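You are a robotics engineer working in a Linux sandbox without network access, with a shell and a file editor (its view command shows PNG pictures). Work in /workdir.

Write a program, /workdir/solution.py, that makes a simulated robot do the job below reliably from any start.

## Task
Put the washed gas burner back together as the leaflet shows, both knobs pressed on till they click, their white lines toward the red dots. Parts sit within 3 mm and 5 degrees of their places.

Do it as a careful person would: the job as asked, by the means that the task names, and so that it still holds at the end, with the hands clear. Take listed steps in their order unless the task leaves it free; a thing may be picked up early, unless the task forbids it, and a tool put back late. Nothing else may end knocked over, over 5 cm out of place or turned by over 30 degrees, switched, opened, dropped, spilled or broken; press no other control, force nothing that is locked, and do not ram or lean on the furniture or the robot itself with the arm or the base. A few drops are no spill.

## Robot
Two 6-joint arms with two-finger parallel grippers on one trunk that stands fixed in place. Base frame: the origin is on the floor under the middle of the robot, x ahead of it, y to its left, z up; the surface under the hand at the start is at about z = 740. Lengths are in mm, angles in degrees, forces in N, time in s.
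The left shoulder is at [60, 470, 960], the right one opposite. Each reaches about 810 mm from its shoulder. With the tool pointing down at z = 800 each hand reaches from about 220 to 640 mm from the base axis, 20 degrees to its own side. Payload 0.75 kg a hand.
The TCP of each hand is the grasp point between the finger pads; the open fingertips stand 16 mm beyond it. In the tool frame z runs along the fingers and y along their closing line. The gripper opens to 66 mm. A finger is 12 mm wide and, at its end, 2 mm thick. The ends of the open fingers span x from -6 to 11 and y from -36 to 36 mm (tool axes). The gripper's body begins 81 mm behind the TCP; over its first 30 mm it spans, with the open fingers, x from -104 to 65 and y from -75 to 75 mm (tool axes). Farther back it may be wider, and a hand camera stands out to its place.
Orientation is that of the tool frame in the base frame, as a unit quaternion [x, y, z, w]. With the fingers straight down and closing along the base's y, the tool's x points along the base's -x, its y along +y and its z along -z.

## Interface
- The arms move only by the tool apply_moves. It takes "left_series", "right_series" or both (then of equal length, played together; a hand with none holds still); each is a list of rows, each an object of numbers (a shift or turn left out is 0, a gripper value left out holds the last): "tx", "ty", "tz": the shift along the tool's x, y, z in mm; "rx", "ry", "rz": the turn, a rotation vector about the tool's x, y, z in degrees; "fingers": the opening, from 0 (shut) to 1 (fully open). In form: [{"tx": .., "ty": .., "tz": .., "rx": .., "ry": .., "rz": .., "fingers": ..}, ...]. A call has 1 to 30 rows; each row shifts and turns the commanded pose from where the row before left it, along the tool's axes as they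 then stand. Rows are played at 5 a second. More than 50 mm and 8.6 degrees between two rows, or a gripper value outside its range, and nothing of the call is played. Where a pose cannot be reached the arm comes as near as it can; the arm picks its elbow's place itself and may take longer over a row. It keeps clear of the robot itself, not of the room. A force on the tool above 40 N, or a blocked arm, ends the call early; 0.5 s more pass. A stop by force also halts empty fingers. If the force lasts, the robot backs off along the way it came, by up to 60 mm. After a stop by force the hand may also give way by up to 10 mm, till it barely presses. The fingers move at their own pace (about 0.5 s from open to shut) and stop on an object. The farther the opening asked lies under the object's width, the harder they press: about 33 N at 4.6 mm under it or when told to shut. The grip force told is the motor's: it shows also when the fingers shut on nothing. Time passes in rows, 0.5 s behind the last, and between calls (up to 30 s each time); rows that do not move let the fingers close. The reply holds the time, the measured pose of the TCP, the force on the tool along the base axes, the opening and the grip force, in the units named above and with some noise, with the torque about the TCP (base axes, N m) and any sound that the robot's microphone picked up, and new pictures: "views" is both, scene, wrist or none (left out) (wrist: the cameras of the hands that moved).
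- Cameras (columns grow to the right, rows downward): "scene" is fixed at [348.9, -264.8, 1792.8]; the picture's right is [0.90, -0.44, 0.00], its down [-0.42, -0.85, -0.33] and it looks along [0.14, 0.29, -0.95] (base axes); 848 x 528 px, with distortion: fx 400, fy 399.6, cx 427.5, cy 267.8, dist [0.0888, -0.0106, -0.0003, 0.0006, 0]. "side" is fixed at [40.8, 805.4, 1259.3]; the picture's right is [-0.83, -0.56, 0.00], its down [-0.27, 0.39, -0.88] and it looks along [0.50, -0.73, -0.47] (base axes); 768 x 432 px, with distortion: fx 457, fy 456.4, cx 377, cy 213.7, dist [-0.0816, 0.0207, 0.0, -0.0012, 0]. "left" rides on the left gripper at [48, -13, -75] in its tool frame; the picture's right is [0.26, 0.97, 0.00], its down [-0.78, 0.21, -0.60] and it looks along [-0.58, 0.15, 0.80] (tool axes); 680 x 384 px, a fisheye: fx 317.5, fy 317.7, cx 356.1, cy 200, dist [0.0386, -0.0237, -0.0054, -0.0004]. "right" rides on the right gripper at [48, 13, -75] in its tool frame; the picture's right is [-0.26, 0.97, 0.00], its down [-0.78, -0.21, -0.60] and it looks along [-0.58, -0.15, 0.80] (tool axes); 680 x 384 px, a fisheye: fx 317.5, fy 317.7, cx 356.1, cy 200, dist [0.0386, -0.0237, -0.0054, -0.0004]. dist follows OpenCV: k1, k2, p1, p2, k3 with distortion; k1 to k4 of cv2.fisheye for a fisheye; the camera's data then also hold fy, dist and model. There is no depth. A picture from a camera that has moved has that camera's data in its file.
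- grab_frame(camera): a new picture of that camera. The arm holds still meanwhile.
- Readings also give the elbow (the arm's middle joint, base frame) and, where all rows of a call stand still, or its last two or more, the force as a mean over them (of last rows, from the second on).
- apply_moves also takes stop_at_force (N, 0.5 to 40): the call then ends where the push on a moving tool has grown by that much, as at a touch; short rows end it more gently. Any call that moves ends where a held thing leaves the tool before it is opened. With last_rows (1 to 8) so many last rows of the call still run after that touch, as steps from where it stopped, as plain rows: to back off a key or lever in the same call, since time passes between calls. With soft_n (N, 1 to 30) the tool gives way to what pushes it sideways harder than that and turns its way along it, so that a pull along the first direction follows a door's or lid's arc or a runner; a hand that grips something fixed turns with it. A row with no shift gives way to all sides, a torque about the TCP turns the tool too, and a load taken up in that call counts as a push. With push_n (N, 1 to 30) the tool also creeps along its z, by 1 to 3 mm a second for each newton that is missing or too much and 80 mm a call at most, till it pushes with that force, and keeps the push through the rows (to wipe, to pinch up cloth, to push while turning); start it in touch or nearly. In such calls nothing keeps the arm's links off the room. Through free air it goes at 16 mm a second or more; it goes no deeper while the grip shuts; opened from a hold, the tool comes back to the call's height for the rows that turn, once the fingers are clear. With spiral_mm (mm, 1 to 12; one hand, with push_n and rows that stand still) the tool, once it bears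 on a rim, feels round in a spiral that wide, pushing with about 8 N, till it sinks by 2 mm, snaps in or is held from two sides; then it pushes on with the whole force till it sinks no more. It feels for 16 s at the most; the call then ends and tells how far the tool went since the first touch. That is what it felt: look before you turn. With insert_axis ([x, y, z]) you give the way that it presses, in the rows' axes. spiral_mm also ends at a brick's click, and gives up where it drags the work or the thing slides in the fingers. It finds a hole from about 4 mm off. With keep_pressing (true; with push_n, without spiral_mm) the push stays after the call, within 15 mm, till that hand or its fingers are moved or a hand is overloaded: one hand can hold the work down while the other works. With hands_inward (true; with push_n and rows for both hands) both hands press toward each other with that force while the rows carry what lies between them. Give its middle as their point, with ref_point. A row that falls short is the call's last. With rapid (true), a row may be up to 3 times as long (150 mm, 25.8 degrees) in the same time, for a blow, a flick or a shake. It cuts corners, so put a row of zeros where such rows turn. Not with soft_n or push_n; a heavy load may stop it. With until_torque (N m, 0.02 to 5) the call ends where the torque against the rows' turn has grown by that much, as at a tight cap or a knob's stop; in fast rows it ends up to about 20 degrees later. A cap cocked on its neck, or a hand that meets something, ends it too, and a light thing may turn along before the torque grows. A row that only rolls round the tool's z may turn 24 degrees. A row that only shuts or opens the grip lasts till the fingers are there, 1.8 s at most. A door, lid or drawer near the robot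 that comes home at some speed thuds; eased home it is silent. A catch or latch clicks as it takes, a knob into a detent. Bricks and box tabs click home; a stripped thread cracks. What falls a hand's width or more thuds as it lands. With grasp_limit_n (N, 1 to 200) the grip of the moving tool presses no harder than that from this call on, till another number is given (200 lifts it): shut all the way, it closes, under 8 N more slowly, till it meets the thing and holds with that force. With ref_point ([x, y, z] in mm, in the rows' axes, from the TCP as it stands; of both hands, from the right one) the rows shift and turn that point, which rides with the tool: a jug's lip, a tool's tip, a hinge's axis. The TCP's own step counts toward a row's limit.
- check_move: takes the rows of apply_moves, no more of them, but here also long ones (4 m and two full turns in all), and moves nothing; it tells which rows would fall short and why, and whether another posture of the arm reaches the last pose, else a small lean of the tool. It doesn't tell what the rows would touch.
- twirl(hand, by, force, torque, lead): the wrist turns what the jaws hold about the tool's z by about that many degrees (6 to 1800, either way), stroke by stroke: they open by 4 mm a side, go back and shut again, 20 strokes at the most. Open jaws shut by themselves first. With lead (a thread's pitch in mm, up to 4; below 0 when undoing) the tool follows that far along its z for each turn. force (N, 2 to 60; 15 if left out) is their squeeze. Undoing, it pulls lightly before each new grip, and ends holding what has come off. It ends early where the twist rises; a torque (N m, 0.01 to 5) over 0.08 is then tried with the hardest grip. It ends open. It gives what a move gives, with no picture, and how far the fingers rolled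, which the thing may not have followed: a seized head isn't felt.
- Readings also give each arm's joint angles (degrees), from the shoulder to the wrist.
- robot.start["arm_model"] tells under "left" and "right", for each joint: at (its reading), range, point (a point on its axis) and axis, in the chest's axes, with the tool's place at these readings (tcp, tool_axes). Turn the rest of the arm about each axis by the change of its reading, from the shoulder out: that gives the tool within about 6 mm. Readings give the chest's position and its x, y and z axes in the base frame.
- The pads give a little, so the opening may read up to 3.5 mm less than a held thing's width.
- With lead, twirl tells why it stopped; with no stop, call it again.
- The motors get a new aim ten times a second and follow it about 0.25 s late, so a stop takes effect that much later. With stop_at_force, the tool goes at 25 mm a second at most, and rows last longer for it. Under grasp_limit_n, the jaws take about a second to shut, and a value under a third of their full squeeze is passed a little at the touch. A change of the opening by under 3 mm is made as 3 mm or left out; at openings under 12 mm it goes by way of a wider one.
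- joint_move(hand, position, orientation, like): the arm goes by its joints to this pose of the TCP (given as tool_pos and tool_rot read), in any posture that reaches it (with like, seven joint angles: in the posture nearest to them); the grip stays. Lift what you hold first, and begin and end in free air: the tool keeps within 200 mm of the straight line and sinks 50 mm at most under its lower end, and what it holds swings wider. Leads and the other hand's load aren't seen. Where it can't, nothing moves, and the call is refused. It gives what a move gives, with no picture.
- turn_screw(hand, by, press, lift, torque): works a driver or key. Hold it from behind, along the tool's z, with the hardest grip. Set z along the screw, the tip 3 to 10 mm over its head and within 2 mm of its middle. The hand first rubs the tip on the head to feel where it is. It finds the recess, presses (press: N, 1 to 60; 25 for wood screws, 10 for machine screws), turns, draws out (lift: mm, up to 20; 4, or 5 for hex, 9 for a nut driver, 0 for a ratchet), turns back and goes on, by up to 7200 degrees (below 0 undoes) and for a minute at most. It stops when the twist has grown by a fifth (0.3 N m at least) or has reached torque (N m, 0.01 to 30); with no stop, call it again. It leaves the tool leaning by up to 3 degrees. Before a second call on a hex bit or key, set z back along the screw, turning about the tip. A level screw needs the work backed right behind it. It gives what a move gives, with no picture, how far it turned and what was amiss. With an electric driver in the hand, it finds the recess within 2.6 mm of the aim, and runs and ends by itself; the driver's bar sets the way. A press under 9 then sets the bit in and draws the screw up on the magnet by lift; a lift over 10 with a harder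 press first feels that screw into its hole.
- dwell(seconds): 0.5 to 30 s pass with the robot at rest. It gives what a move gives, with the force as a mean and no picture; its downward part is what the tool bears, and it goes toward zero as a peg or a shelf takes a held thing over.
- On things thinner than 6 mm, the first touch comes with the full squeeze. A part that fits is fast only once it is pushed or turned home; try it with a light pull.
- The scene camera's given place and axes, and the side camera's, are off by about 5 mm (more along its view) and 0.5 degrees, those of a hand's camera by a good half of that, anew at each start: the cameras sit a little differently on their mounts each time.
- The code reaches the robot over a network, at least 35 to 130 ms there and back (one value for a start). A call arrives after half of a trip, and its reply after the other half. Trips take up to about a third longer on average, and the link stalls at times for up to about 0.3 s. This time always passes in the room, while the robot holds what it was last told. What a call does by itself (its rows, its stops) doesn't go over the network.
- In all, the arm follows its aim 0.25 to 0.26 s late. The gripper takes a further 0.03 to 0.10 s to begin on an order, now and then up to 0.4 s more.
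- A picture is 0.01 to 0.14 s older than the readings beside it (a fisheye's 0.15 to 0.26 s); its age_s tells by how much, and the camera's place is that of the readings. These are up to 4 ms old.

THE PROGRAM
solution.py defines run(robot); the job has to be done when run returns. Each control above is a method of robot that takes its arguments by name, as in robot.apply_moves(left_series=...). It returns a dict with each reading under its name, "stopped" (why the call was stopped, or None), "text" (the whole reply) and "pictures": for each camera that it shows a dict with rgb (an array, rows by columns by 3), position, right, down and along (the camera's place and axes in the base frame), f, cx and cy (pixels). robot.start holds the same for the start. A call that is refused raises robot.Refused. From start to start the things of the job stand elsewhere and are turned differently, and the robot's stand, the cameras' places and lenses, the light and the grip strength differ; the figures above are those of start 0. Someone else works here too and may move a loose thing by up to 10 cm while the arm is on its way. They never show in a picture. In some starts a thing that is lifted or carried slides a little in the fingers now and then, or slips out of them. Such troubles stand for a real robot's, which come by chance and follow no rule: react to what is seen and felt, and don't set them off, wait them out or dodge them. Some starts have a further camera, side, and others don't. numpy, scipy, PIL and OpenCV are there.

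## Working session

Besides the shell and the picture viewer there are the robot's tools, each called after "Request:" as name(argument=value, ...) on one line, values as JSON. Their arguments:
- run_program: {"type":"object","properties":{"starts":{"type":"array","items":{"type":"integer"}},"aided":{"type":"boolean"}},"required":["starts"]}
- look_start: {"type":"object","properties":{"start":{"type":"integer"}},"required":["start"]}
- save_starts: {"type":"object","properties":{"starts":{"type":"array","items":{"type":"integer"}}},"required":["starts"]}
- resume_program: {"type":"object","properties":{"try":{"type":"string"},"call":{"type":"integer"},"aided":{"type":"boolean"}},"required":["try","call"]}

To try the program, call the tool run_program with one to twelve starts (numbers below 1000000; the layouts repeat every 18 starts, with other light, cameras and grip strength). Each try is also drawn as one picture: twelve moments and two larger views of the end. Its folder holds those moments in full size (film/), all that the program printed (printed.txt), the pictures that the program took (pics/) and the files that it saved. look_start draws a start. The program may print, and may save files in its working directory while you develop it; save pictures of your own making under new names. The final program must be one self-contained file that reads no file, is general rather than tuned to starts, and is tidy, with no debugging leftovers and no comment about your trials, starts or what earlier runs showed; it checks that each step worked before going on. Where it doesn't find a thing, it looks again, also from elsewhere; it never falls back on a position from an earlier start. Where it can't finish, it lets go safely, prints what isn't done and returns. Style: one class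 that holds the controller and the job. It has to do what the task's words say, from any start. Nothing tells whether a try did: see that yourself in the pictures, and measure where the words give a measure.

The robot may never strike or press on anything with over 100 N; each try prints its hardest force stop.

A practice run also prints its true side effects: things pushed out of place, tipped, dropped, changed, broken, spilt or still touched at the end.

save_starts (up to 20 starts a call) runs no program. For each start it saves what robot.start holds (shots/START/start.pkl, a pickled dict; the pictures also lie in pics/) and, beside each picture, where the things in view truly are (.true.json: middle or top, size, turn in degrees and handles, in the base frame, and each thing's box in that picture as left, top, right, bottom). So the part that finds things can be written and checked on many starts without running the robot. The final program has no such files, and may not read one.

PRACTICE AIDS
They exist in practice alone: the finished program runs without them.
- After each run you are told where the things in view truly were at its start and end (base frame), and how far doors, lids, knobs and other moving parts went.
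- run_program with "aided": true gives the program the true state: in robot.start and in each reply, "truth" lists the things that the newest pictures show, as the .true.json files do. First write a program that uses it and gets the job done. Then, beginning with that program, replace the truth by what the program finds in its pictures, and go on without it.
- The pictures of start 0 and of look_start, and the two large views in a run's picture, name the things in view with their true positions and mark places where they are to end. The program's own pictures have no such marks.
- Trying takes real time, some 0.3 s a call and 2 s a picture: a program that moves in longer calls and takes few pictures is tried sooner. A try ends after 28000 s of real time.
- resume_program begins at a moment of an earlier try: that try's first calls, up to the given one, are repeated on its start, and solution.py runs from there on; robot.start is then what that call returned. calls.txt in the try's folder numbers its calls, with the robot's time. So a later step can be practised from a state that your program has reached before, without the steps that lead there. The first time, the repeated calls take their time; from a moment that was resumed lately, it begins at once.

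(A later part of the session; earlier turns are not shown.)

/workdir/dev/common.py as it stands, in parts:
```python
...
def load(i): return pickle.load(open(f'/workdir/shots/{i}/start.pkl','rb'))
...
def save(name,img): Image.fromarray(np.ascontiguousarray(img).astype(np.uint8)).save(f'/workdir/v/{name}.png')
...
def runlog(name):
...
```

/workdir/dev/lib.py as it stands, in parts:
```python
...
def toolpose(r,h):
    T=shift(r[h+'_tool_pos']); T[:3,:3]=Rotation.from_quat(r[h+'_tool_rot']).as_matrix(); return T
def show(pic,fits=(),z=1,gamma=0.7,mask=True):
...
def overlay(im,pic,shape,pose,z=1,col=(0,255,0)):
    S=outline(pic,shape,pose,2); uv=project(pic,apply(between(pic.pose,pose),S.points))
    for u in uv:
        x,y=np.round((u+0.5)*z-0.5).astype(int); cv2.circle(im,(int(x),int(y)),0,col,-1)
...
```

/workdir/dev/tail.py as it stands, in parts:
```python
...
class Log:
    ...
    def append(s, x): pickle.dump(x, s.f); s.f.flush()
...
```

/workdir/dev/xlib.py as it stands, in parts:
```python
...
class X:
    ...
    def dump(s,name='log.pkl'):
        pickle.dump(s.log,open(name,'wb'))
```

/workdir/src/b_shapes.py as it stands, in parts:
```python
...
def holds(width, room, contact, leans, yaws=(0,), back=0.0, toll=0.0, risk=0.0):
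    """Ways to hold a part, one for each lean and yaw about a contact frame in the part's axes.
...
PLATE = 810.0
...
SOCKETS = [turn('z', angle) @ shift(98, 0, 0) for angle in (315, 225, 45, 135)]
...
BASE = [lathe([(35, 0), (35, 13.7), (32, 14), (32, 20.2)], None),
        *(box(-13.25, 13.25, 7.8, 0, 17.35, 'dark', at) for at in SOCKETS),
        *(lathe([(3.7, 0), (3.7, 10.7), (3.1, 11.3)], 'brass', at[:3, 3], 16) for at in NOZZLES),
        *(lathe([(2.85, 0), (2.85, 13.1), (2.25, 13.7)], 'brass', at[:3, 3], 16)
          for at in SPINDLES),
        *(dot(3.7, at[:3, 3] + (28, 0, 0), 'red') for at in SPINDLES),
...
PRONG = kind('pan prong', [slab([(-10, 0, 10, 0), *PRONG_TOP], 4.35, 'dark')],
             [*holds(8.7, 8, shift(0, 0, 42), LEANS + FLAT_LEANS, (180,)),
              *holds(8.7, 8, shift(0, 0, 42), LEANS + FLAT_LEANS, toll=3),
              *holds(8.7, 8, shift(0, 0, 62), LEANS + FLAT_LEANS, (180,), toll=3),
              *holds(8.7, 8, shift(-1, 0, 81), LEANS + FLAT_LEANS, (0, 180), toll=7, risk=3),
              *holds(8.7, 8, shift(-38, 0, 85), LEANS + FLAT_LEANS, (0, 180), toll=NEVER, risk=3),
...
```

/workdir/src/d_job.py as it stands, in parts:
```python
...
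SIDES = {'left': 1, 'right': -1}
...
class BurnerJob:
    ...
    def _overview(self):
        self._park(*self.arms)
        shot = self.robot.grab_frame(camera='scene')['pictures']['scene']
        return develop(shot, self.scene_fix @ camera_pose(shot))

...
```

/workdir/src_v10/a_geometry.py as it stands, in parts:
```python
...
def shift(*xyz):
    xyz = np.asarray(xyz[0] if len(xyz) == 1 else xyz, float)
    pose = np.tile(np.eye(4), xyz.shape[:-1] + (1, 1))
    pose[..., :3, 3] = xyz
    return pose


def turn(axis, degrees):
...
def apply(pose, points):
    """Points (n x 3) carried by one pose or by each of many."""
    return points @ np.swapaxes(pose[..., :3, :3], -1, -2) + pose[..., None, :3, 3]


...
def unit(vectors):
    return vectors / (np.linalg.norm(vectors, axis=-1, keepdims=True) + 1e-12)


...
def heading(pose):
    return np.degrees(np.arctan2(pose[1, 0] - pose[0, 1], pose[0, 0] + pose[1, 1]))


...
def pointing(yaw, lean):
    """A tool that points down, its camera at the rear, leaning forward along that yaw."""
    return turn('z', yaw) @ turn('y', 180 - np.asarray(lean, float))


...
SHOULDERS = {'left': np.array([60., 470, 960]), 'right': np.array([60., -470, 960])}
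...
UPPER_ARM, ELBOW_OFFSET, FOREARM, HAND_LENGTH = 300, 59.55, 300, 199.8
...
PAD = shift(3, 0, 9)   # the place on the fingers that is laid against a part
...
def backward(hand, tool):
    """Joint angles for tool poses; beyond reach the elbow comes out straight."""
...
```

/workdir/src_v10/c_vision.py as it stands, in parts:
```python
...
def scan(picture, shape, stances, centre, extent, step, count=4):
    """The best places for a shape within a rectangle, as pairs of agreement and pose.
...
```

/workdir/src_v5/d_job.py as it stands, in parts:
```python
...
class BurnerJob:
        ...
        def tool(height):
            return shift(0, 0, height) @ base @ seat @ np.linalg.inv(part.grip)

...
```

```bash
cd /workdir; cat dev/lib.py; dev/x <<'E'
J,M=job('023_start224',stop=9,verbose=False)
pic=J._overview()
stances = shift(0, 0, PLATE) @ turn('z', np.arange(-20, 21, 5))
found=scan(pic, BASE, stances, (500, 0), (220, 280), 4, 5)
for m,p in found: print(round(m,3),p[:3,3],heading(p))
im=show(pic,[],2,0.7)
overlay(im,pic,BASE,found[0][1],2,(255,0,0))
save('f',im)
E
```

```text
import sys,pickle,glob,time,json,os
import numpy as np,cv2
from PIL import Image
np.set_printoptions(precision=2,suppress=True,linewidth=190)
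say=lambda *a: None
exec(''.join(open(f).read() for f in sorted(glob.glob('/workdir/'+os.environ.get('SRC','src')+'/[a-d]_*.py'))))
from common import load,truth,save,tile,runlog,pics
def reading(L,i):
    while 'left_tool_pos' not in L[i][2]: i-=1
    return L[i][2]
def toolpose(r,h):
    T=shift(r[h+'_tool_pos']); T[:3,:3]=Rotation.from_quat(r[h+'_tool_rot']).as_matrix(); return T
def show(pic,fits=(),z=1,gamma=0.7,mask=True):
    im=(255*np.clip(pic.rgb/255.,0,1)**gamma).astype(np.uint8)
    if mask: im[cv2.Canny(pic.free*255,50,100)>0]=(0,128,255)
    im=cv2.resize(im,None,fx=z,fy=z,interpolation=cv2.INTER_CUBIC)
    for f in fits:
        if f.count:
            for u,g in zip(f.uv,f.good):
                x,y=np.round((u+0.5)*z-0.5).astype(int); cv2.circle(im,(int(x),int(y)),0 if z<3 else 1,(0,255,0) if g else (255,0,255),-1)
    return im
def overlay(im,pic,shape,pose,z=1,col=(0,255,0)):
    S=outline(pic,shape,pose,2); uv=project(pic,apply(between(pic.pose,pose),S.points))
    for u in uv:
        x,y=np.round((u+0.5)*z-0.5).astype(int); cv2.circle(im,(int(x),int(y)),0,col,-1)
NAMES={'drip bowl':BOWL,'mixer tube':TUBE,'burner head':HEAD,'flame ring':RING,'burner crown':CROWN,'burner cap':CAP,'pan prong':PRONG,'gas knob':KNOB}
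def true_things(TH):
    out=[];B=None
    for t in TH:
        n=t['name']
        if n=='boiling ring': B=shift(*t['centre'][:2],PLATE)@turn('z',t['yaw']+90)@shift(19,0,0)
        elif n in NAMES:
            k=NAMES[n]; T=shift(*t['centre'][:2],t['foot_top_z'][0])@turn('z',t['yaw']+(90 if k is KNOB else 0))
            if k is PRONG: T=shift(*t['centre'][:2],744)@turn('z',t['yaw'])@shift(23,0,0)
            out.append((k,T))
    return B,out
0.281 [484. 184. 810.] 10.0
0.275 [708.  40. 810.] 20.0
0.268 [620. 152. 810.] 5.0
0.262 [488.  52. 810.] -5.0
0.259 [380. 168. 810.] -20.0
```

View /workdir/v/f.png

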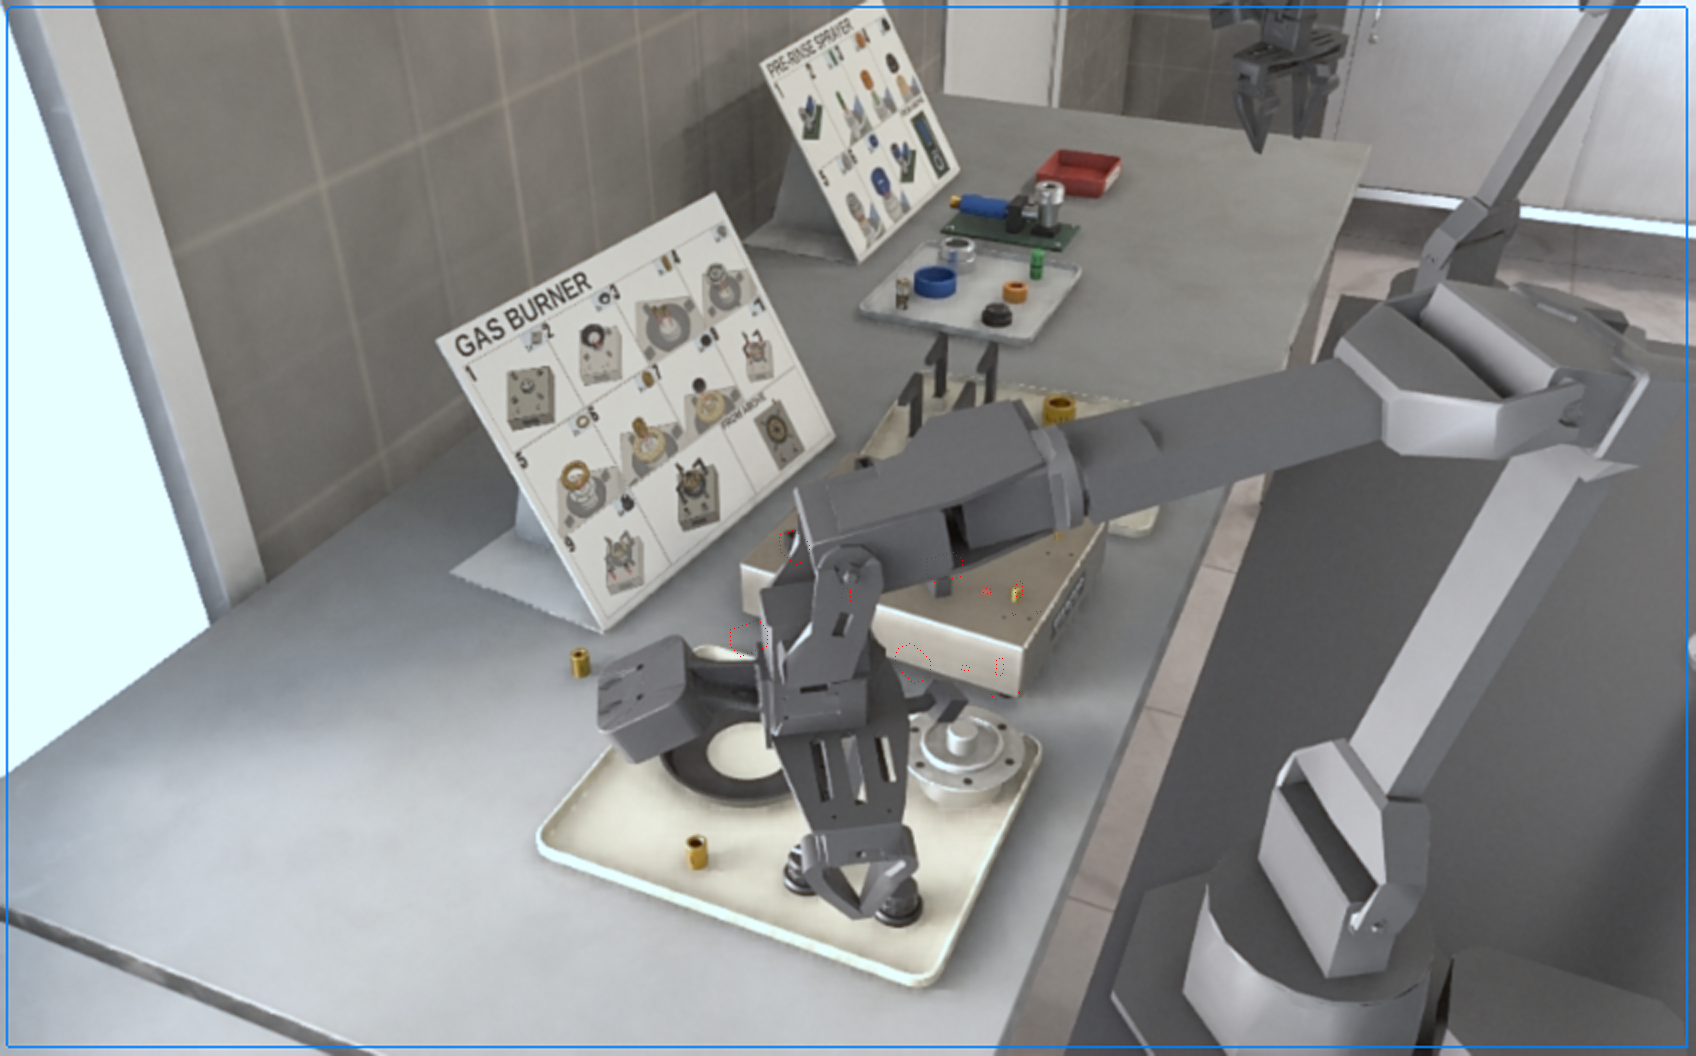

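Request:
save_starts(starts=[1000,1001,1002,1003,1004,1005,1006,1007,1008,1009,1010,1011,1012,1013,1014,1015,1016,1017,1018,1019])

```text
shots/1000: start.pkl, pics/000_scene.true.json, pics/000_right.true.json, pics/000_left.true.json, pics/000_side.true.json
shots/1001: start.pkl, pics/000_scene.true.json, pics/000_right.true.json, pics/000_left.true.json, pics/000_side.true.json
shots/1002: start.pkl, pics/000_scene.true.json, pics/000_right.true.json, pics/000_left.true.json, pics/000_side.true.json
shots/1003: start.pkl, pics/000_scene.true.json, pics/000_right.true.json, pics/000_left.true.json, pics/000_side.true.json
shots/1004: start.pkl, pics/000_scene.true.json, pics/000_right.true.json, pics/000_left.true.json, pics/000_side.true.json
shots/1005: start.pkl, pics/000_scene.true.json, pics/000_right.true.json, pics/000_left.true.json, pics/000_side.true.json
shots/1006: start.pkl, pics/000_scene.true.json, pics/000_right.true.json, pics/000_left.true.json, pics/000_side.true.json
shots/1007: start.pkl, pics/000_scene.true.json, pics/000_right.true.json, pics/000_left.true.json, pics/000_side.true.json
shots/1008: start.pkl, pics/000_scene.true.json, pics/000_right.true.json, pics/000_left.true.json, pics/000_side.true.json
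shots/1009: start.pkl, pics/000_scene.true.json, pics/000_right.true.json, pics/000_left.true.json, pics/000_side.true.json
shots/1010: start.pkl, pics/000_scene.true.json, pics/000_right.true.json, pics/000_left.true.json, pics/000_side.true.json
shots/1011: start.pkl, pics/000_scene.true.json, pics/000_right.true.json, pics/000_left.true.json, pics/000_side.true.json
shots/1012: start.pkl, pics/000_scene.true.json, pics/000_right.true.json, pics/000_left.true.json, pics/000_side.true.json
shots/1013: start.pkl, pics/000_scene.true.json, pics/000_right.true.json, pics/000_left.true.json, pics/000_side.true.json
shots/1014: start.pkl, pics/000_scene.true.json, pics/000_right.true.json, pics/000_left.true.json, pics/000_side.true.json
shots/1015: start.pkl, pics/000_scene.true.json, pics/000_right.true.json, pics/000_left.true.json, pics/000_side.true.json
shots/1016: start.pkl, pics/000_scene.true.json, pics/000_right.true.json, pics/000_left.true.json, pics/000_side.true.json
shots/1017: start.pkl, pics/000_scene.true.json, pics/000_right.true.json, pics/000_left.true.json, pics/000_side.true.json
shots/1018: start.pkl, pics/000_scene.true.json, pics/000_right.true.json, pics/000_left.true.json, pics/000_side.true.json
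shots/1019: start.pkl, pics/000_scene.true.json, pics/000_right.true.json, pics/000_left.true.json, pics/000_side.true.json
```

Request:
save_starts(starts=[1020,1021,1022,1023,1024,1025,1026,1027,1028,1029,1030,1031,1032,1033,1034,1035,1036,1037,1038,1039])

```text
shots/1020: start.pkl, pics/000_scene.true.json, pics/000_right.true.json, pics/000_left.true.json, pics/000_side.true.json
shots/1021: start.pkl, pics/000_scene.true.json, pics/000_right.true.json, pics/000_left.true.json, pics/000_side.true.json
shots/1022: start.pkl, pics/000_scene.true.json, pics/000_right.true.json, pics/000_left.true.json, pics/000_side.true.json
shots/1023: start.pkl, pics/000_scene.true.json, pics/000_right.true.json, pics/000_left.true.json, pics/000_side.true.json
shots/1024: start.pkl, pics/000_scene.true.json, pics/000_right.true.json, pics/000_left.true.json, pics/000_side.true.json
shots/1025: start.pkl, pics/000_scene.true.json, pics/000_right.true.json, pics/000_left.true.json, pics/000_side.true.json
shots/1026: start.pkl, pics/000_scene.true.json, pics/000_right.true.json, pics/000_left.true.json, pics/000_side.true.json
shots/1027: start.pkl, pics/000_scene.true.json, pics/000_right.true.json, pics/000_left.true.json, pics/000_side.true.json
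shots/1028: start.pkl, pics/000_scene.true.json, pics/000_right.true.json, pics/000_left.true.json, pics/000_side.true.json
shots/1029: start.pkl, pics/000_scene.true.json, pics/000_right.true.json, pics/000_left.true.json, pics/000_side.true.json
shots/1030: start.pkl, pics/000_scene.true.json, pics/000_right.true.json, pics/000_left.true.json, pics/000_side.true.json
shots/1031: start.pkl, pics/000_scene.true.json, pics/000_right.true.json, pics/000_left.true.json, pics/000_side.true.json
shots/1032: start.pkl, pics/000_scene.true.json, pics/000_right.true.json, pics/000_left.true.json, pics/000_side.true.json
shots/1033: start.pkl, pics/000_scene.true.json, pics/000_right.true.json, pics/000_left.true.json, pics/000_side.true.json
shots/1034: start.pkl, pics/000_scene.true.json, pics/000_right.true.json, pics/000_left.true.json, pics/000_side.true.json
shots/1035: start.pkl, pics/000_scene.true.json, pics/000_right.true.json, pics/000_left.true.json, pics/000_side.true.json
shots/1036: start.pkl, pics/000_scene.true.json, pics/000_right.true.json, pics/000_left.true.json, pics/000_side.true.json
shots/1037: start.pkl, pics/000_scene.true.json, pics/000_right.true.json, pics/000_left.true.json, pics/000_side.true.json
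shots/1038: start.pkl, pics/000_scene.true.json, pics/000_right.true.json, pics/000_left.true.json, pics/000_side.true.json
shots/1039: start.pkl, pics/000_scene.true.json, pics/000_right.true.json, pics/000_left.true.json, pics/000_side.true.json
```

Request:
save_starts(starts=[1040,1041,1042,1043,1044,1045,1046,1047,1048,1049,1050,1051,1052,1053,1054,1055,1056,1057,1058,1059])

```text
shots/1040: start.pkl, pics/000_scene.true.json, pics/000_right.true.json, pics/000_left.true.json, pics/000_side.true.json
shots/1041: start.pkl, pics/000_scene.true.json, pics/000_right.true.json, pics/000_left.true.json, pics/000_side.true.json
shots/1042: start.pkl, pics/000_scene.true.json, pics/000_right.true.json, pics/000_left.true.json, pics/000_side.true.json
shots/1043: start.pkl, pics/000_scene.true.json, pics/000_right.true.json, pics/000_left.true.json, pics/000_side.true.json
shots/1044: start.pkl, pics/000_scene.true.json, pics/000_right.true.json, pics/000_left.true.json, pics/000_side.true.json
shots/1045: start.pkl, pics/000_scene.true.json, pics/000_right.true.json, pics/000_left.true.json, pics/000_side.true.json
shots/1046: start.pkl, pics/000_scene.true.json, pics/000_right.true.json, pics/000_left.true.json, pics/000_side.true.json
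shots/1047: start.pkl, pics/000_scene.true.json, pics/000_right.true.json, pics/000_left.true.json, pics/000_side.true.json
shots/1048: start.pkl, pics/000_scene.true.json, pics/000_right.true.json, pics/000_left.true.json, pics/000_side.true.json
shots/1049: start.pkl, pics/000_scene.true.json, pics/000_right.true.json, pics/000_left.true.json, pics/000_side.true.json
shots/1050: start.pkl, pics/000_scene.true.json, pics/000_right.true.json, pics/000_left.true.json, pics/000_side.true.json
shots/1051: start.pkl, pics/000_scene.true.json, pics/000_right.true.json, pics/000_left.true.json, pics/000_side.true.json
shots/1052: start.pkl, pics/000_scene.true.json, pics/000_right.true.json, pics/000_left.true.json, pics/000_side.true.json
shots/1053: start.pkl, pics/000_scene.true.json, pics/000_right.true.json, pics/000_left.true.json, pics/000_side.true.json
shots/1054: start.pkl, pics/000_scene.true.json, pics/000_right.true.json, pics/000_left.true.json, pics/000_side.true.json
shots/1055: start.pkl, pics/000_scene.true.json, pics/000_right.true.json, pics/000_left.true.json, pics/000_side.true.json
shots/1056: start.pkl, pics/000_scene.true.json, pics/000_right.true.json, pics/000_left.true.json, pics/000_side.true.json
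shots/1057: start.pkl, pics/000_scene.true.json, pics/000_right.true.json, pics/000_left.true.json, pics/000_side.true.json
shots/1058: start.pkl, pics/000_scene.true.json, pics/000_right.true.json, pics/000_left.true.json, pics/000_side.true.json
shots/1059: start.pkl, pics/000_scene.true.json, pics/000_right.true.json, pics/000_left.true.json, pics/000_side.true.json
```

Request:
save_starts(starts=[1060,1061,1062,1063,1064,1065,1066,1067,1068,1069,1070,1071,1072,1073,1074,1075,1076,1077,1078,1079])

```text
shots/1060: start.pkl, pics/000_scene.true.json, pics/000_right.true.json, pics/000_left.true.json, pics/000_side.true.json
shots/1061: start.pkl, pics/000_scene.true.json, pics/000_right.true.json, pics/000_left.true.json, pics/000_side.true.json
shots/1062: start.pkl, pics/000_scene.true.json, pics/000_right.true.json, pics/000_left.true.json, pics/000_side.true.json
shots/1063: start.pkl, pics/000_scene.true.json, pics/000_right.true.json, pics/000_left.true.json, pics/000_side.true.json
shots/1064: start.pkl, pics/000_scene.true.json, pics/000_right.true.json, pics/000_left.true.json, pics/000_side.true.json
shots/1065: start.pkl, pics/000_scene.true.json, pics/000_right.true.json, pics/000_left.true.json, pics/000_side.true.json
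shots/1066: start.pkl, pics/000_scene.true.json, pics/000_right.true.json, pics/000_left.true.json, pics/000_side.true.json
shots/1067: start.pkl, pics/000_scene.true.json, pics/000_right.true.json, pics/000_left.true.json, pics/000_side.true.json
shots/1068: start.pkl, pics/000_scene.true.json, pics/000_right.true.json, pics/000_left.true.json, pics/000_side.true.json
shots/1069: start.pkl, pics/000_scene.true.json, pics/000_right.true.json, pics/000_left.true.json, pics/000_side.true.json
shots/1070: start.pkl, pics/000_scene.true.json, pics/000_right.true.json, pics/000_left.true.json, pics/000_side.true.json
shots/1071: start.pkl, pics/000_scene.true.json, pics/000_right.true.json, pics/000_left.true.json, pics/000_side.true.json
shots/1072: start.pkl, pics/000_scene.true.json, pics/000_right.true.json, pics/000_left.true.json, pics/000_side.true.json
shots/1073: start.pkl, pics/000_scene.true.json, pics/000_right.true.json, pics/000_left.true.json, pics/000_side.true.json
shots/1074: start.pkl, pics/000_scene.true.json, pics/000_right.true.json, pics/000_left.true.json, pics/000_side.true.json
shots/1075: start.pkl, pics/000_scene.true.json, pics/000_right.true.json, pics/000_left.true.json, pics/000_side.true.json
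shots/1076: start.pkl, pics/000_scene.true.json, pics/000_right.true.json, pics/000_left.true.json, pics/000_side.true.json
shots/1077: start.pkl, pics/000_scene.true.json, pics/000_right.true.json, pics/000_left.true.json, pics/000_side.true.json
shots/1078: start.pkl, pics/000_scene.true.json, pics/000_right.true.json, pics/000_left.true.json, pics/000_side.true.json
shots/1079: start.pkl, pics/000_scene.true.json, pics/000_right.true.json, pics/000_left.true.json, pics/000_side.true.json
```

Request:
save_starts(starts=[1080,1081,1082,1083,1084,1085,1086,1087,1088,1089,1090,1091,1092,1093,1094,1095,1096,1097,1098,1099])

```text
shots/1080: start.pkl, pics/000_scene.true.json, pics/000_right.true.json, pics/000_left.true.json, pics/000_side.true.json
shots/1081: start.pkl, pics/000_scene.true.json, pics/000_right.true.json, pics/000_left.true.json, pics/000_side.true.json
shots/1082: start.pkl, pics/000_scene.true.json, pics/000_right.true.json, pics/000_left.true.json, pics/000_side.true.json
shots/1083: start.pkl, pics/000_scene.true.json, pics/000_right.true.json, pics/000_left.true.json, pics/000_side.true.json
shots/1084: start.pkl, pics/000_scene.true.json, pics/000_right.true.json, pics/000_left.true.json, pics/000_side.true.json
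shots/1085: start.pkl, pics/000_scene.true.json, pics/000_right.true.json, pics/000_left.true.json, pics/000_side.true.json
shots/1086: start.pkl, pics/000_scene.true.json, pics/000_right.true.json, pics/000_left.true.json, pics/000_side.true.json
shots/1087: start.pkl, pics/000_scene.true.json, pics/000_right.true.json, pics/000_left.true.json, pics/000_side.true.json
shots/1088: start.pkl, pics/000_scene.true.json, pics/000_right.true.json, pics/000_left.true.json, pics/000_side.true.json
shots/1089: start.pkl, pics/000_scene.true.json, pics/000_right.true.json, pics/000_left.true.json, pics/000_side.true.json
shots/1090: start.pkl, pics/000_scene.true.json, pics/000_right.true.json, pics/000_left.true.json, pics/000_side.true.json
shots/1091: start.pkl, pics/000_scene.true.json, pics/000_right.true.json, pics/000_left.true.json, pics/000_side.true.json
shots/1092: start.pkl, pics/000_scene.true.json, pics/000_right.true.json, pics/000_left.true.json, pics/000_side.true.json
shots/1093: start.pkl, pics/000_scene.true.json, pics/000_right.true.json, pics/000_left.true.json, pics/000_side.true.json
shots/1094: start.pkl, pics/000_scene.true.json, pics/000_right.true.json, pics/000_left.true.json, pics/000_side.true.json
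shots/1095: start.pkl, pics/000_scene.true.json, pics/000_right.true.json, pics/000_left.true.json, pics/000_side.true.json
shots/1096: start.pkl, pics/000_scene.true.json, pics/000_right.true.json, pics/000_left.true.json, pics/000_side.true.json
shots/1097: start.pkl, pics/000_scene.true.json, pics/000_right.true.json, pics/000_left.true.json, pics/000_side.true.json
shots/1098: start.pkl, pics/000_scene.true.json, pics/000_right.true.json, pics/000_left.true.json, pics/000_side.true.json
shots/1099: start.pkl, pics/000_scene.true.json, pics/000_right.true.json, pics/000_left.true.json, pics/000_side.true.json
```

```bash
cd /workdir; cat dev/common.py; python - <<'E'
import pickle,glob,numpy as np
rows=[]
for d in sorted(glob.glob('/workdir/shots/*'),key=lambda s:int(s.split('/')[-1])):
    S=pickle.load(open(d+'/start.pkl','rb')); k=int(d.split('/')[-1])
    p=S['pictures']['scene']; s=S['pictures'].get('side')
    pos=np.array(p['position']); v=pos-(480,0,790)
    rows.append((round(np.degrees(np.arctan2(v[2],np.hypot(*v[:2])))),k,k%18,pos.round().astype(int).tolist(),round(np.degrees(np.arctan2(v[1],v[0]))),p['rgb'].shape[:2],round(p['f']),p.get('model','')[:4],round(np.linalg.norm(v)/p['f'],1),s and np.array(s['position']).round().astype(int).tolist()))
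for r in sorted(rows)[:42]: print(*r)
print(np.percentile([r[0] for r in rows],[10,25,50,75,90]), np.percentile([r[-2] for r in rows],[0,10,50,90,100]), sum(r[-1] is None for r in rows),len(rows))
import collections; print(collections.Counter((r[5],r[7]) for r in rows))
E
```

```text
import pickle, json, numpy as np, cv2
from PIL import Image
def load(i): return pickle.load(open(f'/workdir/shots/{i}/start.pkl','rb'))
def truth(i,cam='scene'): return json.load(open(f'/workdir/shots/{i}/pics/000_{cam}.true.json'))['things']
def save(name,img): Image.fromarray(np.ascontiguousarray(img).astype(np.uint8)).save(f'/workdir/v/{name}.png')
def tile(ims,cols):
    h=max(i.shape[0] for i in ims); w=max(i.shape[1] for i in ims)
    rows=(len(ims)+cols-1)//cols
    out=np.zeros((rows*h,cols*w,3),np.uint8)
    for k,i in enumerate(ims):
        if i.ndim==2: i=np.dstack([i]*3)
        out[k//cols*h:k//cols*h+i.shape[0],k%cols*w:k%cols*w+i.shape[1]]=i
    return out
def runlog(name):
    import glob
    d=sorted(glob.glob(f'/workdir/runs/{name}')or glob.glob(f'/workdir/runs/{name}*'))[-1]
    import os
    if os.path.exists(d+'/log.pkl'): return pickle.load(open(d+'/log.pkl','rb'))
    f=open(d+'/log.pks','rb'); L=[]
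    try:
        while True: L.append(pickle.load(f))
    except (EOFError,pickle.UnpicklingError): return L
def pics(L):
    out=[]
    for i,(n,k,r) in enumerate(L):
        for c,p in (r.get('pictures') or {}).items(): out.append((i,c,p))
    return out
def camT(p):
    R=np.array([p['right'],p['down'],p['along']],float).T
    u,_,v=np.linalg.svd(R); T=np.eye(4); T[:3,:3]=u@v; T[:3,3]=p['position']; return T
def proj_c(p,X):
    X=np.asarray(X,float); d=p['dist']
    x,y,z=X[...,0],X[...,1],X[...,2]
    if p['model']=='fisheye':
        r=np.hypot(x,y)+1e-9; t=np.arctan2(r,z); t2=t*t
        s=t*(1+t2*(d[0]+t2*(d[1]+t2*(d[2]+t2*d[3]))))/r
        u,v=x*s,y*s
    else:
        x=x/z;y=y/z;r2=x*x+y*y; k=1+r2*(d[0]+r2*(d[1]+r2*d[4]))
        u=x*k+2*d[2]*x*y+d[3]*(r2+2*x*x); v=y*k+d[2]*(r2+2*y*y)+2*d[3]*x*y
    return np.stack([p['cx']+p['f']*u,p['cy']+p['fy']*v],-1)
def proj(p,X,T=None):
    if T is None: T=camT(p)
    return proj_c(p,(np.asarray(X,float)-T[:3,3])@T[:3,:3])
def rays_c(p,uv):
    uv=np.asarray(uv,float); d=p['dist']
    a=np.stack([(uv[...,0]-p['cx'])/p['f'],(uv[...,1]-p['cy'])/p['fy']],-1)
    rd=np.linalg.norm(a,axis=-1)+1e-9; t=rd.copy()
    for _ in range(20):
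        t2=t*t; t=rd/(1+t2*(d[0]+t2*(d[1]+t2*(d[2]+t2*d[3]))))
    return np.concatenate([a*(np.sin(t)/rd)[...,None],np.cos(t)[...,None]],-1)
def rect(p,O,ex,ey,nx,ny,T=None):
    g=np.asarray(O,float)+np.arange(nx)[None,:,None]*np.asarray(ex,float)+np.arange(ny)[:,None,None]*np.asarray(ey,float)
    uv=proj(p,g,T).astype(np.float32)
    return cv2.remap(p['rgb'],uv[...,0],uv[...,1],cv2.INTER_CUBIC)
27 1036 10 [312, 826, 1228] 102 (528, 848) 601 radi 1.6 [132, -891, 1195]
28 1058 14 [11, 823, 1301] 120 (528, 848) 572 radi 1.9 [235, -659, 1301]
33 1060 16 [476, 932, 1391] 90 (528, 848) 557 radi 2.0 [54, 1314, 1154]
33 1078 16 [434, 1229, 1577] 92 (528, 848) 704 radi 2.1 [-278, 2000, 1762]
34 1038 12 [309, 871, 1386] 101 (528, 848) 521 radi 2.1 [-236, -369, 1266]
37 1018 10 [235, 750, 1378] 108 (528, 848) 534 radi 1.8 [118, -864, 1261]
40 1000 10 [209, 711, 1434] 111 (528, 848) 521 radi 1.9 [700, -889, 1143]
40 1072 10 [262, 725, 1430] 107 (528, 848) 516 radi 1.9 [38, -840, 1241]
42 12 12 [918, 634, 1483] 55 (528, 848) 528 radi 2.0 [116, 900, 1194]
42 1054 10 [194, 965, 1686] 106 (528, 848) 704 radi 1.9 [14, 769, 1144]
43 1017 9 [-510, -879, 2017] -138 (528, 848) 704 radi 2.6 [127, 769, 1160]
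43 1066 4 [373, -665, 1426] -99 (528, 848) 516 radi 1.8 [-76, 1204, 1258]
44 1067 5 [956, 541, 1479] 49 (528, 848) 536 radi 1.9 [289, -1215, 1268]
47 1003 13 [936, 468, 1486] 46 (528, 848) 570 radi 1.7 [387, 787, 1268]
54 1056 12 [248, 600, 1660] 111 (528, 848) 475 radi 2.3 [124, -682, 1196]
60 1075 13 [929, 206, 1646] 25 (528, 848) 559 radi 1.8 [166, 1063, 1434]
64 1033 7 [272, 421, 1750] 116 (528, 848) 455 radi 2.4 [210, 920, 1220]
64 1092 12 [254, 420, 1756] 118 (528, 848) 488 radi 2.2 [-231, -419, 1190]
66 7 7 [127, 252, 1750] 144 (528, 848) 610 radi 1.7 [12, 798, 1290]
66 1053 9 [205, -336, 1763] -129 (528, 848) 585 radi 1.8 [52, 731, 1182]
68 4 4 [232, 324, 1800] 127 (528, 848) 614 radi 1.8 [-8, -1021, 1251]
68 10 10 [40, -298, 2136] -146 (528, 848) 590 radi 2.5 [324, 834, 1205]
69 1013 5 [114, 30, 1771] 175 (528, 848) 704 radi 1.5 [13, 733, 1159]
69 1027 1 [599, 374, 1814] 72 (528, 848) 514 radi 2.1 [8, 852, 1287]
69 1068 6 [157, -196, 1788] -149 (528, 848) 704 radi 1.5 [99, 725, 1266]
70 1050 6 [39, -197, 2121] -156 (528, 848) 704 radi 2.0 [218, 798, 1183]
71 1039 13 [241, 242, 1755] 135 (528, 848) 473 radi 2.2 [320, 819, 1140]
71 1090 10 [181, -205, 1823] -146 (528, 848) 411 radi 2.7 [118, 822, 1083]
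71 1093 13 [272, 254, 1759] 129 (528, 848) 462 radi 2.2 [224, 781, 1204]
72 16 16 [784, 148, 1831] 26 (528, 848) 614 radi 1.8 [236, 969, 1244]
72 1001 11 [41, 166, 2232] 159 (528, 848) 704 radi 2.2 [437, 911, 1237]
72 1004 14 [221, -164, 1752] -148 (528, 848) 518 radi 1.9 [-16, 853, 1190]
72 1010 2 [786, 308, 2152] 45 (528, 848) 614 radi 2.3 [108, 734, 1227]
72 1029 3 [174, -142, 1802] -155 (528, 848) 469 radi 2.3 [331, 852, 1253]
72 1042 16 [280, 271, 1858] 126 (528, 848) 512 radi 2.2 [485, 1306, 1413]
72 1045 1 [143, 30, 1810] 175 (528, 848) 635 radi 1.7 [139, 954, 1176]
72 1059 15 [263, -240, 1807] -132 (528, 848) 395 radi 2.7 [67, 844, 1195]
72 1085 5 [228, 193, 1789] 143 (528, 848) 636 radi 1.6 [113, 789, 1150]
72 1094 14 [121, -218, 2088] -149 (528, 848) 704 radi 1.9 [114, 920, 1186]
72 1099 1 [794, 120, 1796] 21 (528, 848) 686 radi 1.5 [-221, 1094, 1410]
73 1008 0 [784, 77, 1831] 14 (528, 848) 682 radi 1.6 [487, -786, 1301]
73 1015 7 [228, 178, 1792] 145 (528, 848) 671 radi 1.6 [-39, 790, 1233]
[43.7 72.  75.  78.  84. ] [1.5  1.57 1.8  2.3  2.7 ] 0 118
Counter({((528, 848), 'radi'): 118})
```

```bash
cd /workdir; dev/x <<'E'
import pickle,glob
cams=[]
for d in sorted(glob.glob('/workdir/shots/*'),key=lambda s:int(s.split('/')[-1])):
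    S=pickle.load(open(d+'/start.pkl','rb')); cams.append((int(d.split('/')[-1]),np.array(S['pictures']['scene']['position']),np.array(S['pictures']['side']['position'])))
grid=np.array(list(product(range(300,701,40),range(-480,561,40),[770.])))
def links(hand,tool):
    q=backward(hand,tool); up=shift(SHOULDERS[hand])@turn('z',q[0])@turn('y',q[1])
    P=np.array([SHOULDERS[hand],(up@shift(ELBOW_OFFSET,0,UPPER_ARM))[:3,3],(tool@shift(0,0,-HAND_LENGTH))[:3,3],(tool@shift(0,0,-20))[:3,3]])
    return np.vstack([np.linspace(a,b,8) for a,b in zip(P,P[1:])]),q
def hidden(eye,P):
    rays=unit(grid-eye); d=np.linalg.norm(np.cross(rays[:,None],P-eye),axis=2)
    return (d.min(1)<75).mean()
def cand(hand,yaw,r=275,z=1010):
    return shift(SHOULDERS[hand][:2].tolist()+[0])@turn('z',SIDES[hand]*yaw)@shift(r,0,z)@pointing(0,0)
C=[(33,275),(-60,275),(-80,275),(-80,220),(60,275)]
print([links('left',cand('left',*c))[1] for c in C])
for which in (1,2):
  rows=[]
  for c in cams:
    rows.append([c[0]]+[100*hidden(c[which],links(h,cand(h,*k))[0]) for h in SIDES for k in C])
  R=np.array(rows)
  if which==1:
    for r in R[np.argsort(-(R[:,1]+R[:,6]))][:22]: print(r.round().astype(int))
  for sub in ([0],[0,1],[0,2],[0,3],[0,2,4]):
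    tot=R[:,1:6][:,sub].min(1)+R[:,6:][:,sub].min(1); print(which,sub,np.percentile(tot,[50,75,90,95,100]))
E
```

```text
[array([ 33.  , -14.95, 115.59,  -0.  ,  79.36,   0.  ]), array([-60.  , -14.95, 115.59,   0.  ,  79.36,   0.  ]), array([-80.  , -14.95, 115.59,  -0.  ,  79.36,   0.  ]), array([-80.  , -25.69, 124.58,  -0.  ,  81.11,   0.  ]), array([ 60.  , -14.95, 115.59,   0.  ,  79.36,  -0.  ])]
[1018   85    3    0    0    3    0    0    0    0    0]
[1036   55    0    0    0    0    0    0    0    0    0]
[1058   51   21   13   16   88    0    0    0    0    0]
[1000   47    6    0    0    2    0    0    0    0    0]
[1038   44    0    0    0    0    0    0    0    0    0]
[1017    0    7    4    2    0   34   39   43   39   33]
[1072   31    0    0    0    0    0    0    0    0    0]
[1054   23    5    0    0    3    0    0    0    0    0]
[1056    4    0    0    0    0    0    0    0    0    0]
[1078    4    0    0    0    0    0    0    0    0    0]
[1066    0    0    0    0    0    1    0    0    0    0]
[9 0 0 0 0 0 0 0 0 0 0]
[8 0 4 0 0 0 0 3 0 0 0]
[0 0 0 0 0 0 0 0 0 0 0]
[2 0 0 0 0 0 0 0 0 0 0]
[1 0 0 0 0 0 0 0 0 0 0]
[15  0  0  0  0  0  0  0  0  0  0]
[16  0  0  0  0  0  0  0  0  0  0]
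[17  0  0  0  0  0  0  0  0  0  0]
[1001    0    4    0    0    0    0    3    0    0    0]
[1002    0    0    0    0    0    0    0    0    0    0]
[1003    0    0    0    0    0    0    0    0    0    0]
1 [0] [ 0.    0.    0.   31.77 84.85]
1 [0, 1] [ 0.    0.    0.    0.   34.34]
1 [0, 2] [ 0.    0.    0.    0.   34.34]
1 [0, 3] [ 0.    0.    0.    0.   34.34]
1 [0, 2, 4] [ 0.    0.    0.    0.   32.66]
2 [0] [ 44.61  61.11  83.03  91.16 100.  ]
2 [0, 1] [ 4.04 13.22 19.97 25.74 51.85]
2 [0, 2] [ 0.    3.7  13.87 24.06 51.85]
2 [0, 3] [ 0.    5.05 15.12 30.35 51.85]
2 [0, 2, 4] [ 0.    3.7  13.87 24.06 50.17]
```

```bash
cd /workdir; cat > dev/seated3.py <<'E'
from replay import *
import sys,re
rows=[]
for run in sys.argv[1:]:
  for d in sorted(glob.glob(f'/workdir/runs/{run}_*')):
    name=d.split('/')[-1]
    try: L=runlog(name)
    except Exception as e: continue
    notes=[l.split(None,2) for l in open(d+'/notes.txt') if re.match(r' *\d+ +\d+ ',l)]
    base=None; T={}
    for n,(f,k,r) in enumerate(L):
        if r.get('pictures') and r.get('truth'):
            T[n]=r['truth']
            for t in r['truth']:
                if t['name']=='boiling ring': base=t
    if base is None: continue
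    B=shift(*base['centre'])@turn('z',base['yaw']+90)@shift(19.3,0,19)
    def prongs(n):
        out={}
        for t in T.get(n,[]):
            if t['name']=='pan prong':
                p=apply(np.linalg.inv(B),np.array([t['centre']]))[0]
                for i,S in enumerate(SOCKETS):
                    q=apply(np.linalg.inv(S),p[None])[0]
                    if np.linalg.norm(q-(-24,0,45))<9: out[i]=(q,t['tilt'])
        return out
    strat=(0,0); mv=None; ins=None; cr=None
    for x in notes:
        n=int(x[0]); s=x[2]
        if s.startswith('STRATEGY'): strat=tuple(float(v) for v in s.split()[1:])
        if s.startswith('MOVE'): mv=s
        if s.startswith('creep'): cr=s
        if s.startswith('inserted') and 'prong' in mv: ins=(n,s,cr)
        if s.startswith('placed') and ins:
            tool=toolpose(L[ins[0]][2],mv.split()[4])
            i=int(np.argmin([np.linalg.norm((B@S)[:2,3]-tool[:2,3]) for S in SOCKETS]))
            a=prongs(ins[0]+1).get(i); b=prongs(n).get(i)
            est=[float(v) for v in re.findall(r'\[([^\]]*)\]',s)[-1].split()]
            g=int(mv.split()[6]); h=PRONG.holds[g]
            if a and b:
                rows.append((strat,name[9:],i,g,h.width,round(float((h.tool@PAD)[2,3])),a[0].round(1).tolist(),a[1],float(ins[2].split()[-1]),b[0].round(1).tolist(),b[1],round(est[0],1),round(est[4],1)))
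            ins=None
for r in sorted(rows,key=lambda r:(r[10],r[0]))[:int(os.environ.get('N',200))]: print(*r)
pickle.dump(rows,open('/tmp/prong_rows.pkl','wb'))
E
cd dev; python seated3.py 023; cd ..; grep -c SETBACK runs/023_*/notes.txt; grep -h SETBACK runs/023_*/notes.txt
```

```text
(1.4, 2.24) 219 1 5 8.7 42 [-22.8, -0.2, 46.0] 0 13.4 [-22.8, -0.2, 46.0] 0 -0.1 -0.5
(1.54, 2.06) 229 1 4 8.7 42 [-23.0, -0.2, 46.0] 1 13.2 [-23.0, -0.2, 46.0] 0 -0.1 -0.8
(1.81, 4.09) 222 1 4 8.7 42 [-23.3, 0.5, 46.0] 0 8.5 [-23.3, 0.5, 46.0] 0 -0.1 -0.5
(0.0, 2.03) 220 0 154 20 40 [-23.5, -1.2, 46.0] 0 7.1 [-23.5, -1.2, 46.0] 1 0.3 -1.1
(0.01, 1.66) 232 2 4 8.7 42 [-24.4, -0.8, 46.0] 1 9.2 [-24.4, -0.8, 46.0] 1 -0.2 -0.8
(0.11, 4.08) 229 0 168 20 40 [-24.1, 1.0, 46.0] 1 9.3 [-24.2, -0.4, 46.0] 1 -0.5 -0.8
(1.87, 1.77) 220 3 174 20 40 [-23.3, -0.5, 47.0] 1 9.8 [-24.0, 0.2, 46.0] 1 0.2 -1.2
(1.99, 0.21) 220 1 7 8.7 42 [-23.0, -0.2, 47.0] 0 6.7 [-23.8, -0.9, 46.0] 1 -0.1 0.2
(-0.78, 2.98) 225 3 3 8.7 42 [-24.1, 0.6, 46.0] 2 6.9 [-23.5, -0.2, 46.0] 2 -0.6 -1.9
(-0.28, 0.54) 227 1 8 8.7 42 [-24.0, -1.3, 46.0] 1 6.7 [-24.0, -1.3, 46.0] 2 -0.1 -1.3
(-0.02, 4.19) 219 0 168 20 40 [-24.0, 0.5, 46.0] 2 11.9 [-24.0, -0.9, 46.0] 2 -0.3 -1.4
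(0.62, 3.32) 232 1 5 8.7 42 [-24.6, 0.1, 46.0] 2 11.7 [-24.6, 0.1, 46.0] 2 -0.2 -2.0
(1.09, 4.46) 229 2 28 8.7 42 [-25.1, 0.0, 46.0] 2 5.8 [-25.1, 0.0, 46.0] 2 -0.1 -0.5
(1.15, 3.93) 232 0 168 20 40 [-22.7, -0.4, 47.0] 1 6.3 [-24.1, -0.2, 46.0] 2 -0.4 -1.8
(1.62, 3.42) 227 0 156 20 40 [-23.8, -2.5, 47.0] 3 10.1 [-25.8, -0.3, 46.0] 2 2.0 -2.5
(-0.31, 1.69) 225 0 2 8.7 42 [-23.9, -0.5, 46.0] 1 10.9 [-25.3, -0.5, 46.0] 3 -0.3 -3.2
(0.75, 3.76) 217 3 170 20 40 [-22.0, -0.8, 47.0] 1 6.1 [-24.1, -0.2, 46.0] 3 0.2 -3.2
(-0.98, 3.21) 222 2 28 8.7 42 [-25.6, 0.4, 45.0] 4 7.2 [-25.6, 0.4, 45.0] 4 -0.2 -1.7
(-0.71, 2.11) 222 0 168 20 40 [-23.0, 0.8, 46.0] 1 8.5 [-25.1, 1.4, 45.0] 4 0.1 -3.1
(-0.7, 3.31) 217 1 6 8.7 42 [-26.9, -2.1, 47.0] 7 12.5 [-24.8, -1.3, 45.0] 4 -0.2 -1.7
(-0.24, 3.3) 216 1 7 8.7 42 [-25.2, -1.3, 45.0] 4 7.2 [-25.2, -1.3, 45.0] 4 -0.3 -1.8
(-0.1, 1.98) 222 3 153 20 40 [-23.0, -1.2, 47.0] 2 12.1 [-25.2, 0.9, 45.0] 4 -0.4 -2.8
(0.32, 1.89) 220 2 153 20 40 [-23.1, -2.2, 47.0] 3 11.2 [-25.1, -1.4, 46.0] 4 -0.8 -2.1
(0.79, 1.9) 219 2 70 8.7 81 [-25.4, -0.5, 46.0] 3 6.0 [-25.4, -0.5, 45.0] 4 -0.1 -1.1
(0.9, 0.02) 229 3 153 20 40 [-21.2, -1.3, 47.0] 3 10.6 [-25.4, -1.1, 46.0] 4 -0.6 -2.5
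(0.99, 0.28) 227 2 159 20 40 [-22.8, -2.0, 47.0] 4 13.1 [-25.6, 0.8, 45.0] 4 -1.1 -1.9
(1.04, 3.25) 216 2 159 20 40 [-23.0, -1.1, 47.0] 1 11.6 [-25.8, 0.3, 45.0] 4 -1.6 -1.6
(1.11, 1.66) 216 3 170 20 40 [-21.9, -0.8, 47.0] 1 7.1 [-25.4, -0.2, 45.0] 4 0.1 -3.8
(1.37, 3.62) 217 2 159 20 40 [-23.0, -2.9, 47.0] 4 10.7 [-25.3, 0.5, 45.0] 4 -0.9 -2.2
(1.5, 0.26) 225 1 4 8.7 42 [-21.3, 0.0, 47.0] 1 8.8 [-24.9, -0.5, 45.0] 4 -0.4 -3.2
(1.75, 1.78) 217 0 154 20 40 [-22.4, -1.2, 47.0] 2 6.9 [-25.2, -1.3, 45.0] 4 0.8 -3.5
(1.81, 3.58) 227 3 171 20 40 [-20.9, 1.2, 48.0] 3 5.9 [-25.2, -0.1, 45.0] 4 0.1 -3.5
(1.83, 1.71) 216 0 154 20 40 [-22.8, -0.8, 47.0] 2 6.8 [-25.6, -0.8, 45.0] 4 0.5 -3.4
(1.94, 1.68) 219 3 153 20 40 [-21.4, -2.6, 48.0] 4 11.7 [-25.0, -0.5, 46.0] 4 0.1 -0.1
(2.0, 2.08) 232 3 153 20 40 [-21.5, -1.6, 48.0] 3 10.1 [-24.9, -0.4, 45.0] 4 -0.3 -2.7
runs/023_start216/notes.txt:0
runs/023_start217/notes.txt:0
runs/023_start219/notes.txt:0
runs/023_start220/notes.txt:0
runs/023_start222/notes.txt:0
runs/023_start224/notes.txt:0
runs/023_start225/notes.txt:0
runs/023_start227/notes.txt:1
runs/023_start229/notes.txt:0
runs/023_start232/notes.txt:0
 122   256 SETBACK the pan prong is no longer where it was
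```

```bash
cd /workdir; dev/x <<'E'
import pickle,glob
cams=[]
for d in sorted(glob.glob('/workdir/shots/*'),key=lambda s:int(s.split('/')[-1])):
    S=pickle.load(open(d+'/start.pkl','rb')); cams.append((int(d.split('/')[-1]),np.array(S['pictures']['scene']['position'])))
grid=np.array(list(product(range(300,701,40),range(-480,641,40),[770.])))
def links(hand,tool):
    q=backward(hand,tool); up=shift(SHOULDERS[hand])@turn('z',q[0])@turn('y',q[1])
    P=np.array([SHOULDERS[hand],(up@shift(ELBOW_OFFSET,0,UPPER_ARM))[:3,3],(tool@shift(0,0,-HAND_LENGTH))[:3,3],(tool@shift(0,0,-20))[:3,3]])
    return np.vstack([np.linspace(a,b,8) for a,b in zip(P,P[1:])]),q
def hidden(eye,P):
    rays=unit(grid-eye); d=np.linalg.norm(np.cross(rays[:,None],P-eye),axis=2)
    return (d.min(1)<75).mean()
def cand(hand,yaw,r,z):
    return shift(SHOULDERS[hand][:2].tolist()+[0])@turn('z',SIDES[hand]*yaw)@shift(r,0,z)@pointing(0,0)
for c in [(33,275,1010),(-70,275,1010),(-80,275,1010),(-90,275,1010),(-90,300,930),(-80,300,930),(-80,275,950),(-85,310,900)]:
    t=np.array([100*sum(hidden(e,links(h,cand(h,*c))[0]) for h in SIDES) for k,e in cams])
    print(c,links('left',cand('left',*c))[1],[(cams[i][0],round(t[i])) for i in np.argsort(-t)[:7]],t.mean().round(2))
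E
python - <<'E'
import cv2,numpy as np
ims=[cv2.resize(cv2.imread(f'/workdir/shots/{k}/pics/000_scene.png'),(636,396),interpolation=cv2.INTER_AREA) for k in (1017,1058,1036,1066)]
cv2.imwrite('/workdir/v/f.png',np.vstack([np.hstack(ims[:2]),np.hstack(ims[2:])]))
E
```

```text
(33, 275, 1010) [ 33.   -14.95 115.59  -0.    79.36   0.  ] [(1018, 81), (1036, 51), (1000, 49), (1058, 47), (1038, 41), (1017, 32), (1072, 32)] 3.15
(-70, 275, 1010) [-70.   -14.95 115.59   0.    79.36   0.  ] [(1017, 49), (1058, 12), (1013, 3), (10, 3), (1050, 3), (1001, 2), (7, 1)] 0.6
(-80, 275, 1010) [-80.   -14.95 115.59  -0.    79.36   0.  ] [(1017, 47), (1058, 13), (2, 0), (0, 0), (4, 0), (5, 0), (6, 0)] 0.5
(-90, 275, 1010) [-90.   -14.95 115.59   0.    79.36   0.  ] [(1017, 41), (1058, 14), (2, 0), (0, 0), (4, 0), (5, 0), (6, 0)] 0.46
(-90, 300, 930) [-90.    -5.26 121.88  -0.    63.39   0.  ] [(1017, 33), (1058, 9), (2, 0), (0, 0), (4, 0), (5, 0), (6, 0)] 0.36
(-80, 300, 930) [-80.    -5.26 121.88  -0.    63.39   0.  ] [(1017, 39), (1058, 11), (2, 0), (0, 0), (4, 0), (5, 0), (6, 0)] 0.43
(-80, 275, 950) [-80.   -11.54 124.29   0.    67.24  -0.  ] [(1017, 39), (1058, 12), (2, 0), (0, 0), (4, 0), (5, 0), (6, 0)] 0.43
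(-85, 310, 900) [-85.    -0.54 122.94   0.    57.6   -0.  ] [(1017, 33), (1058, 9), (2, 0), (0, 0), (4, 0), (5, 0), (6, 0)] 0.36
```

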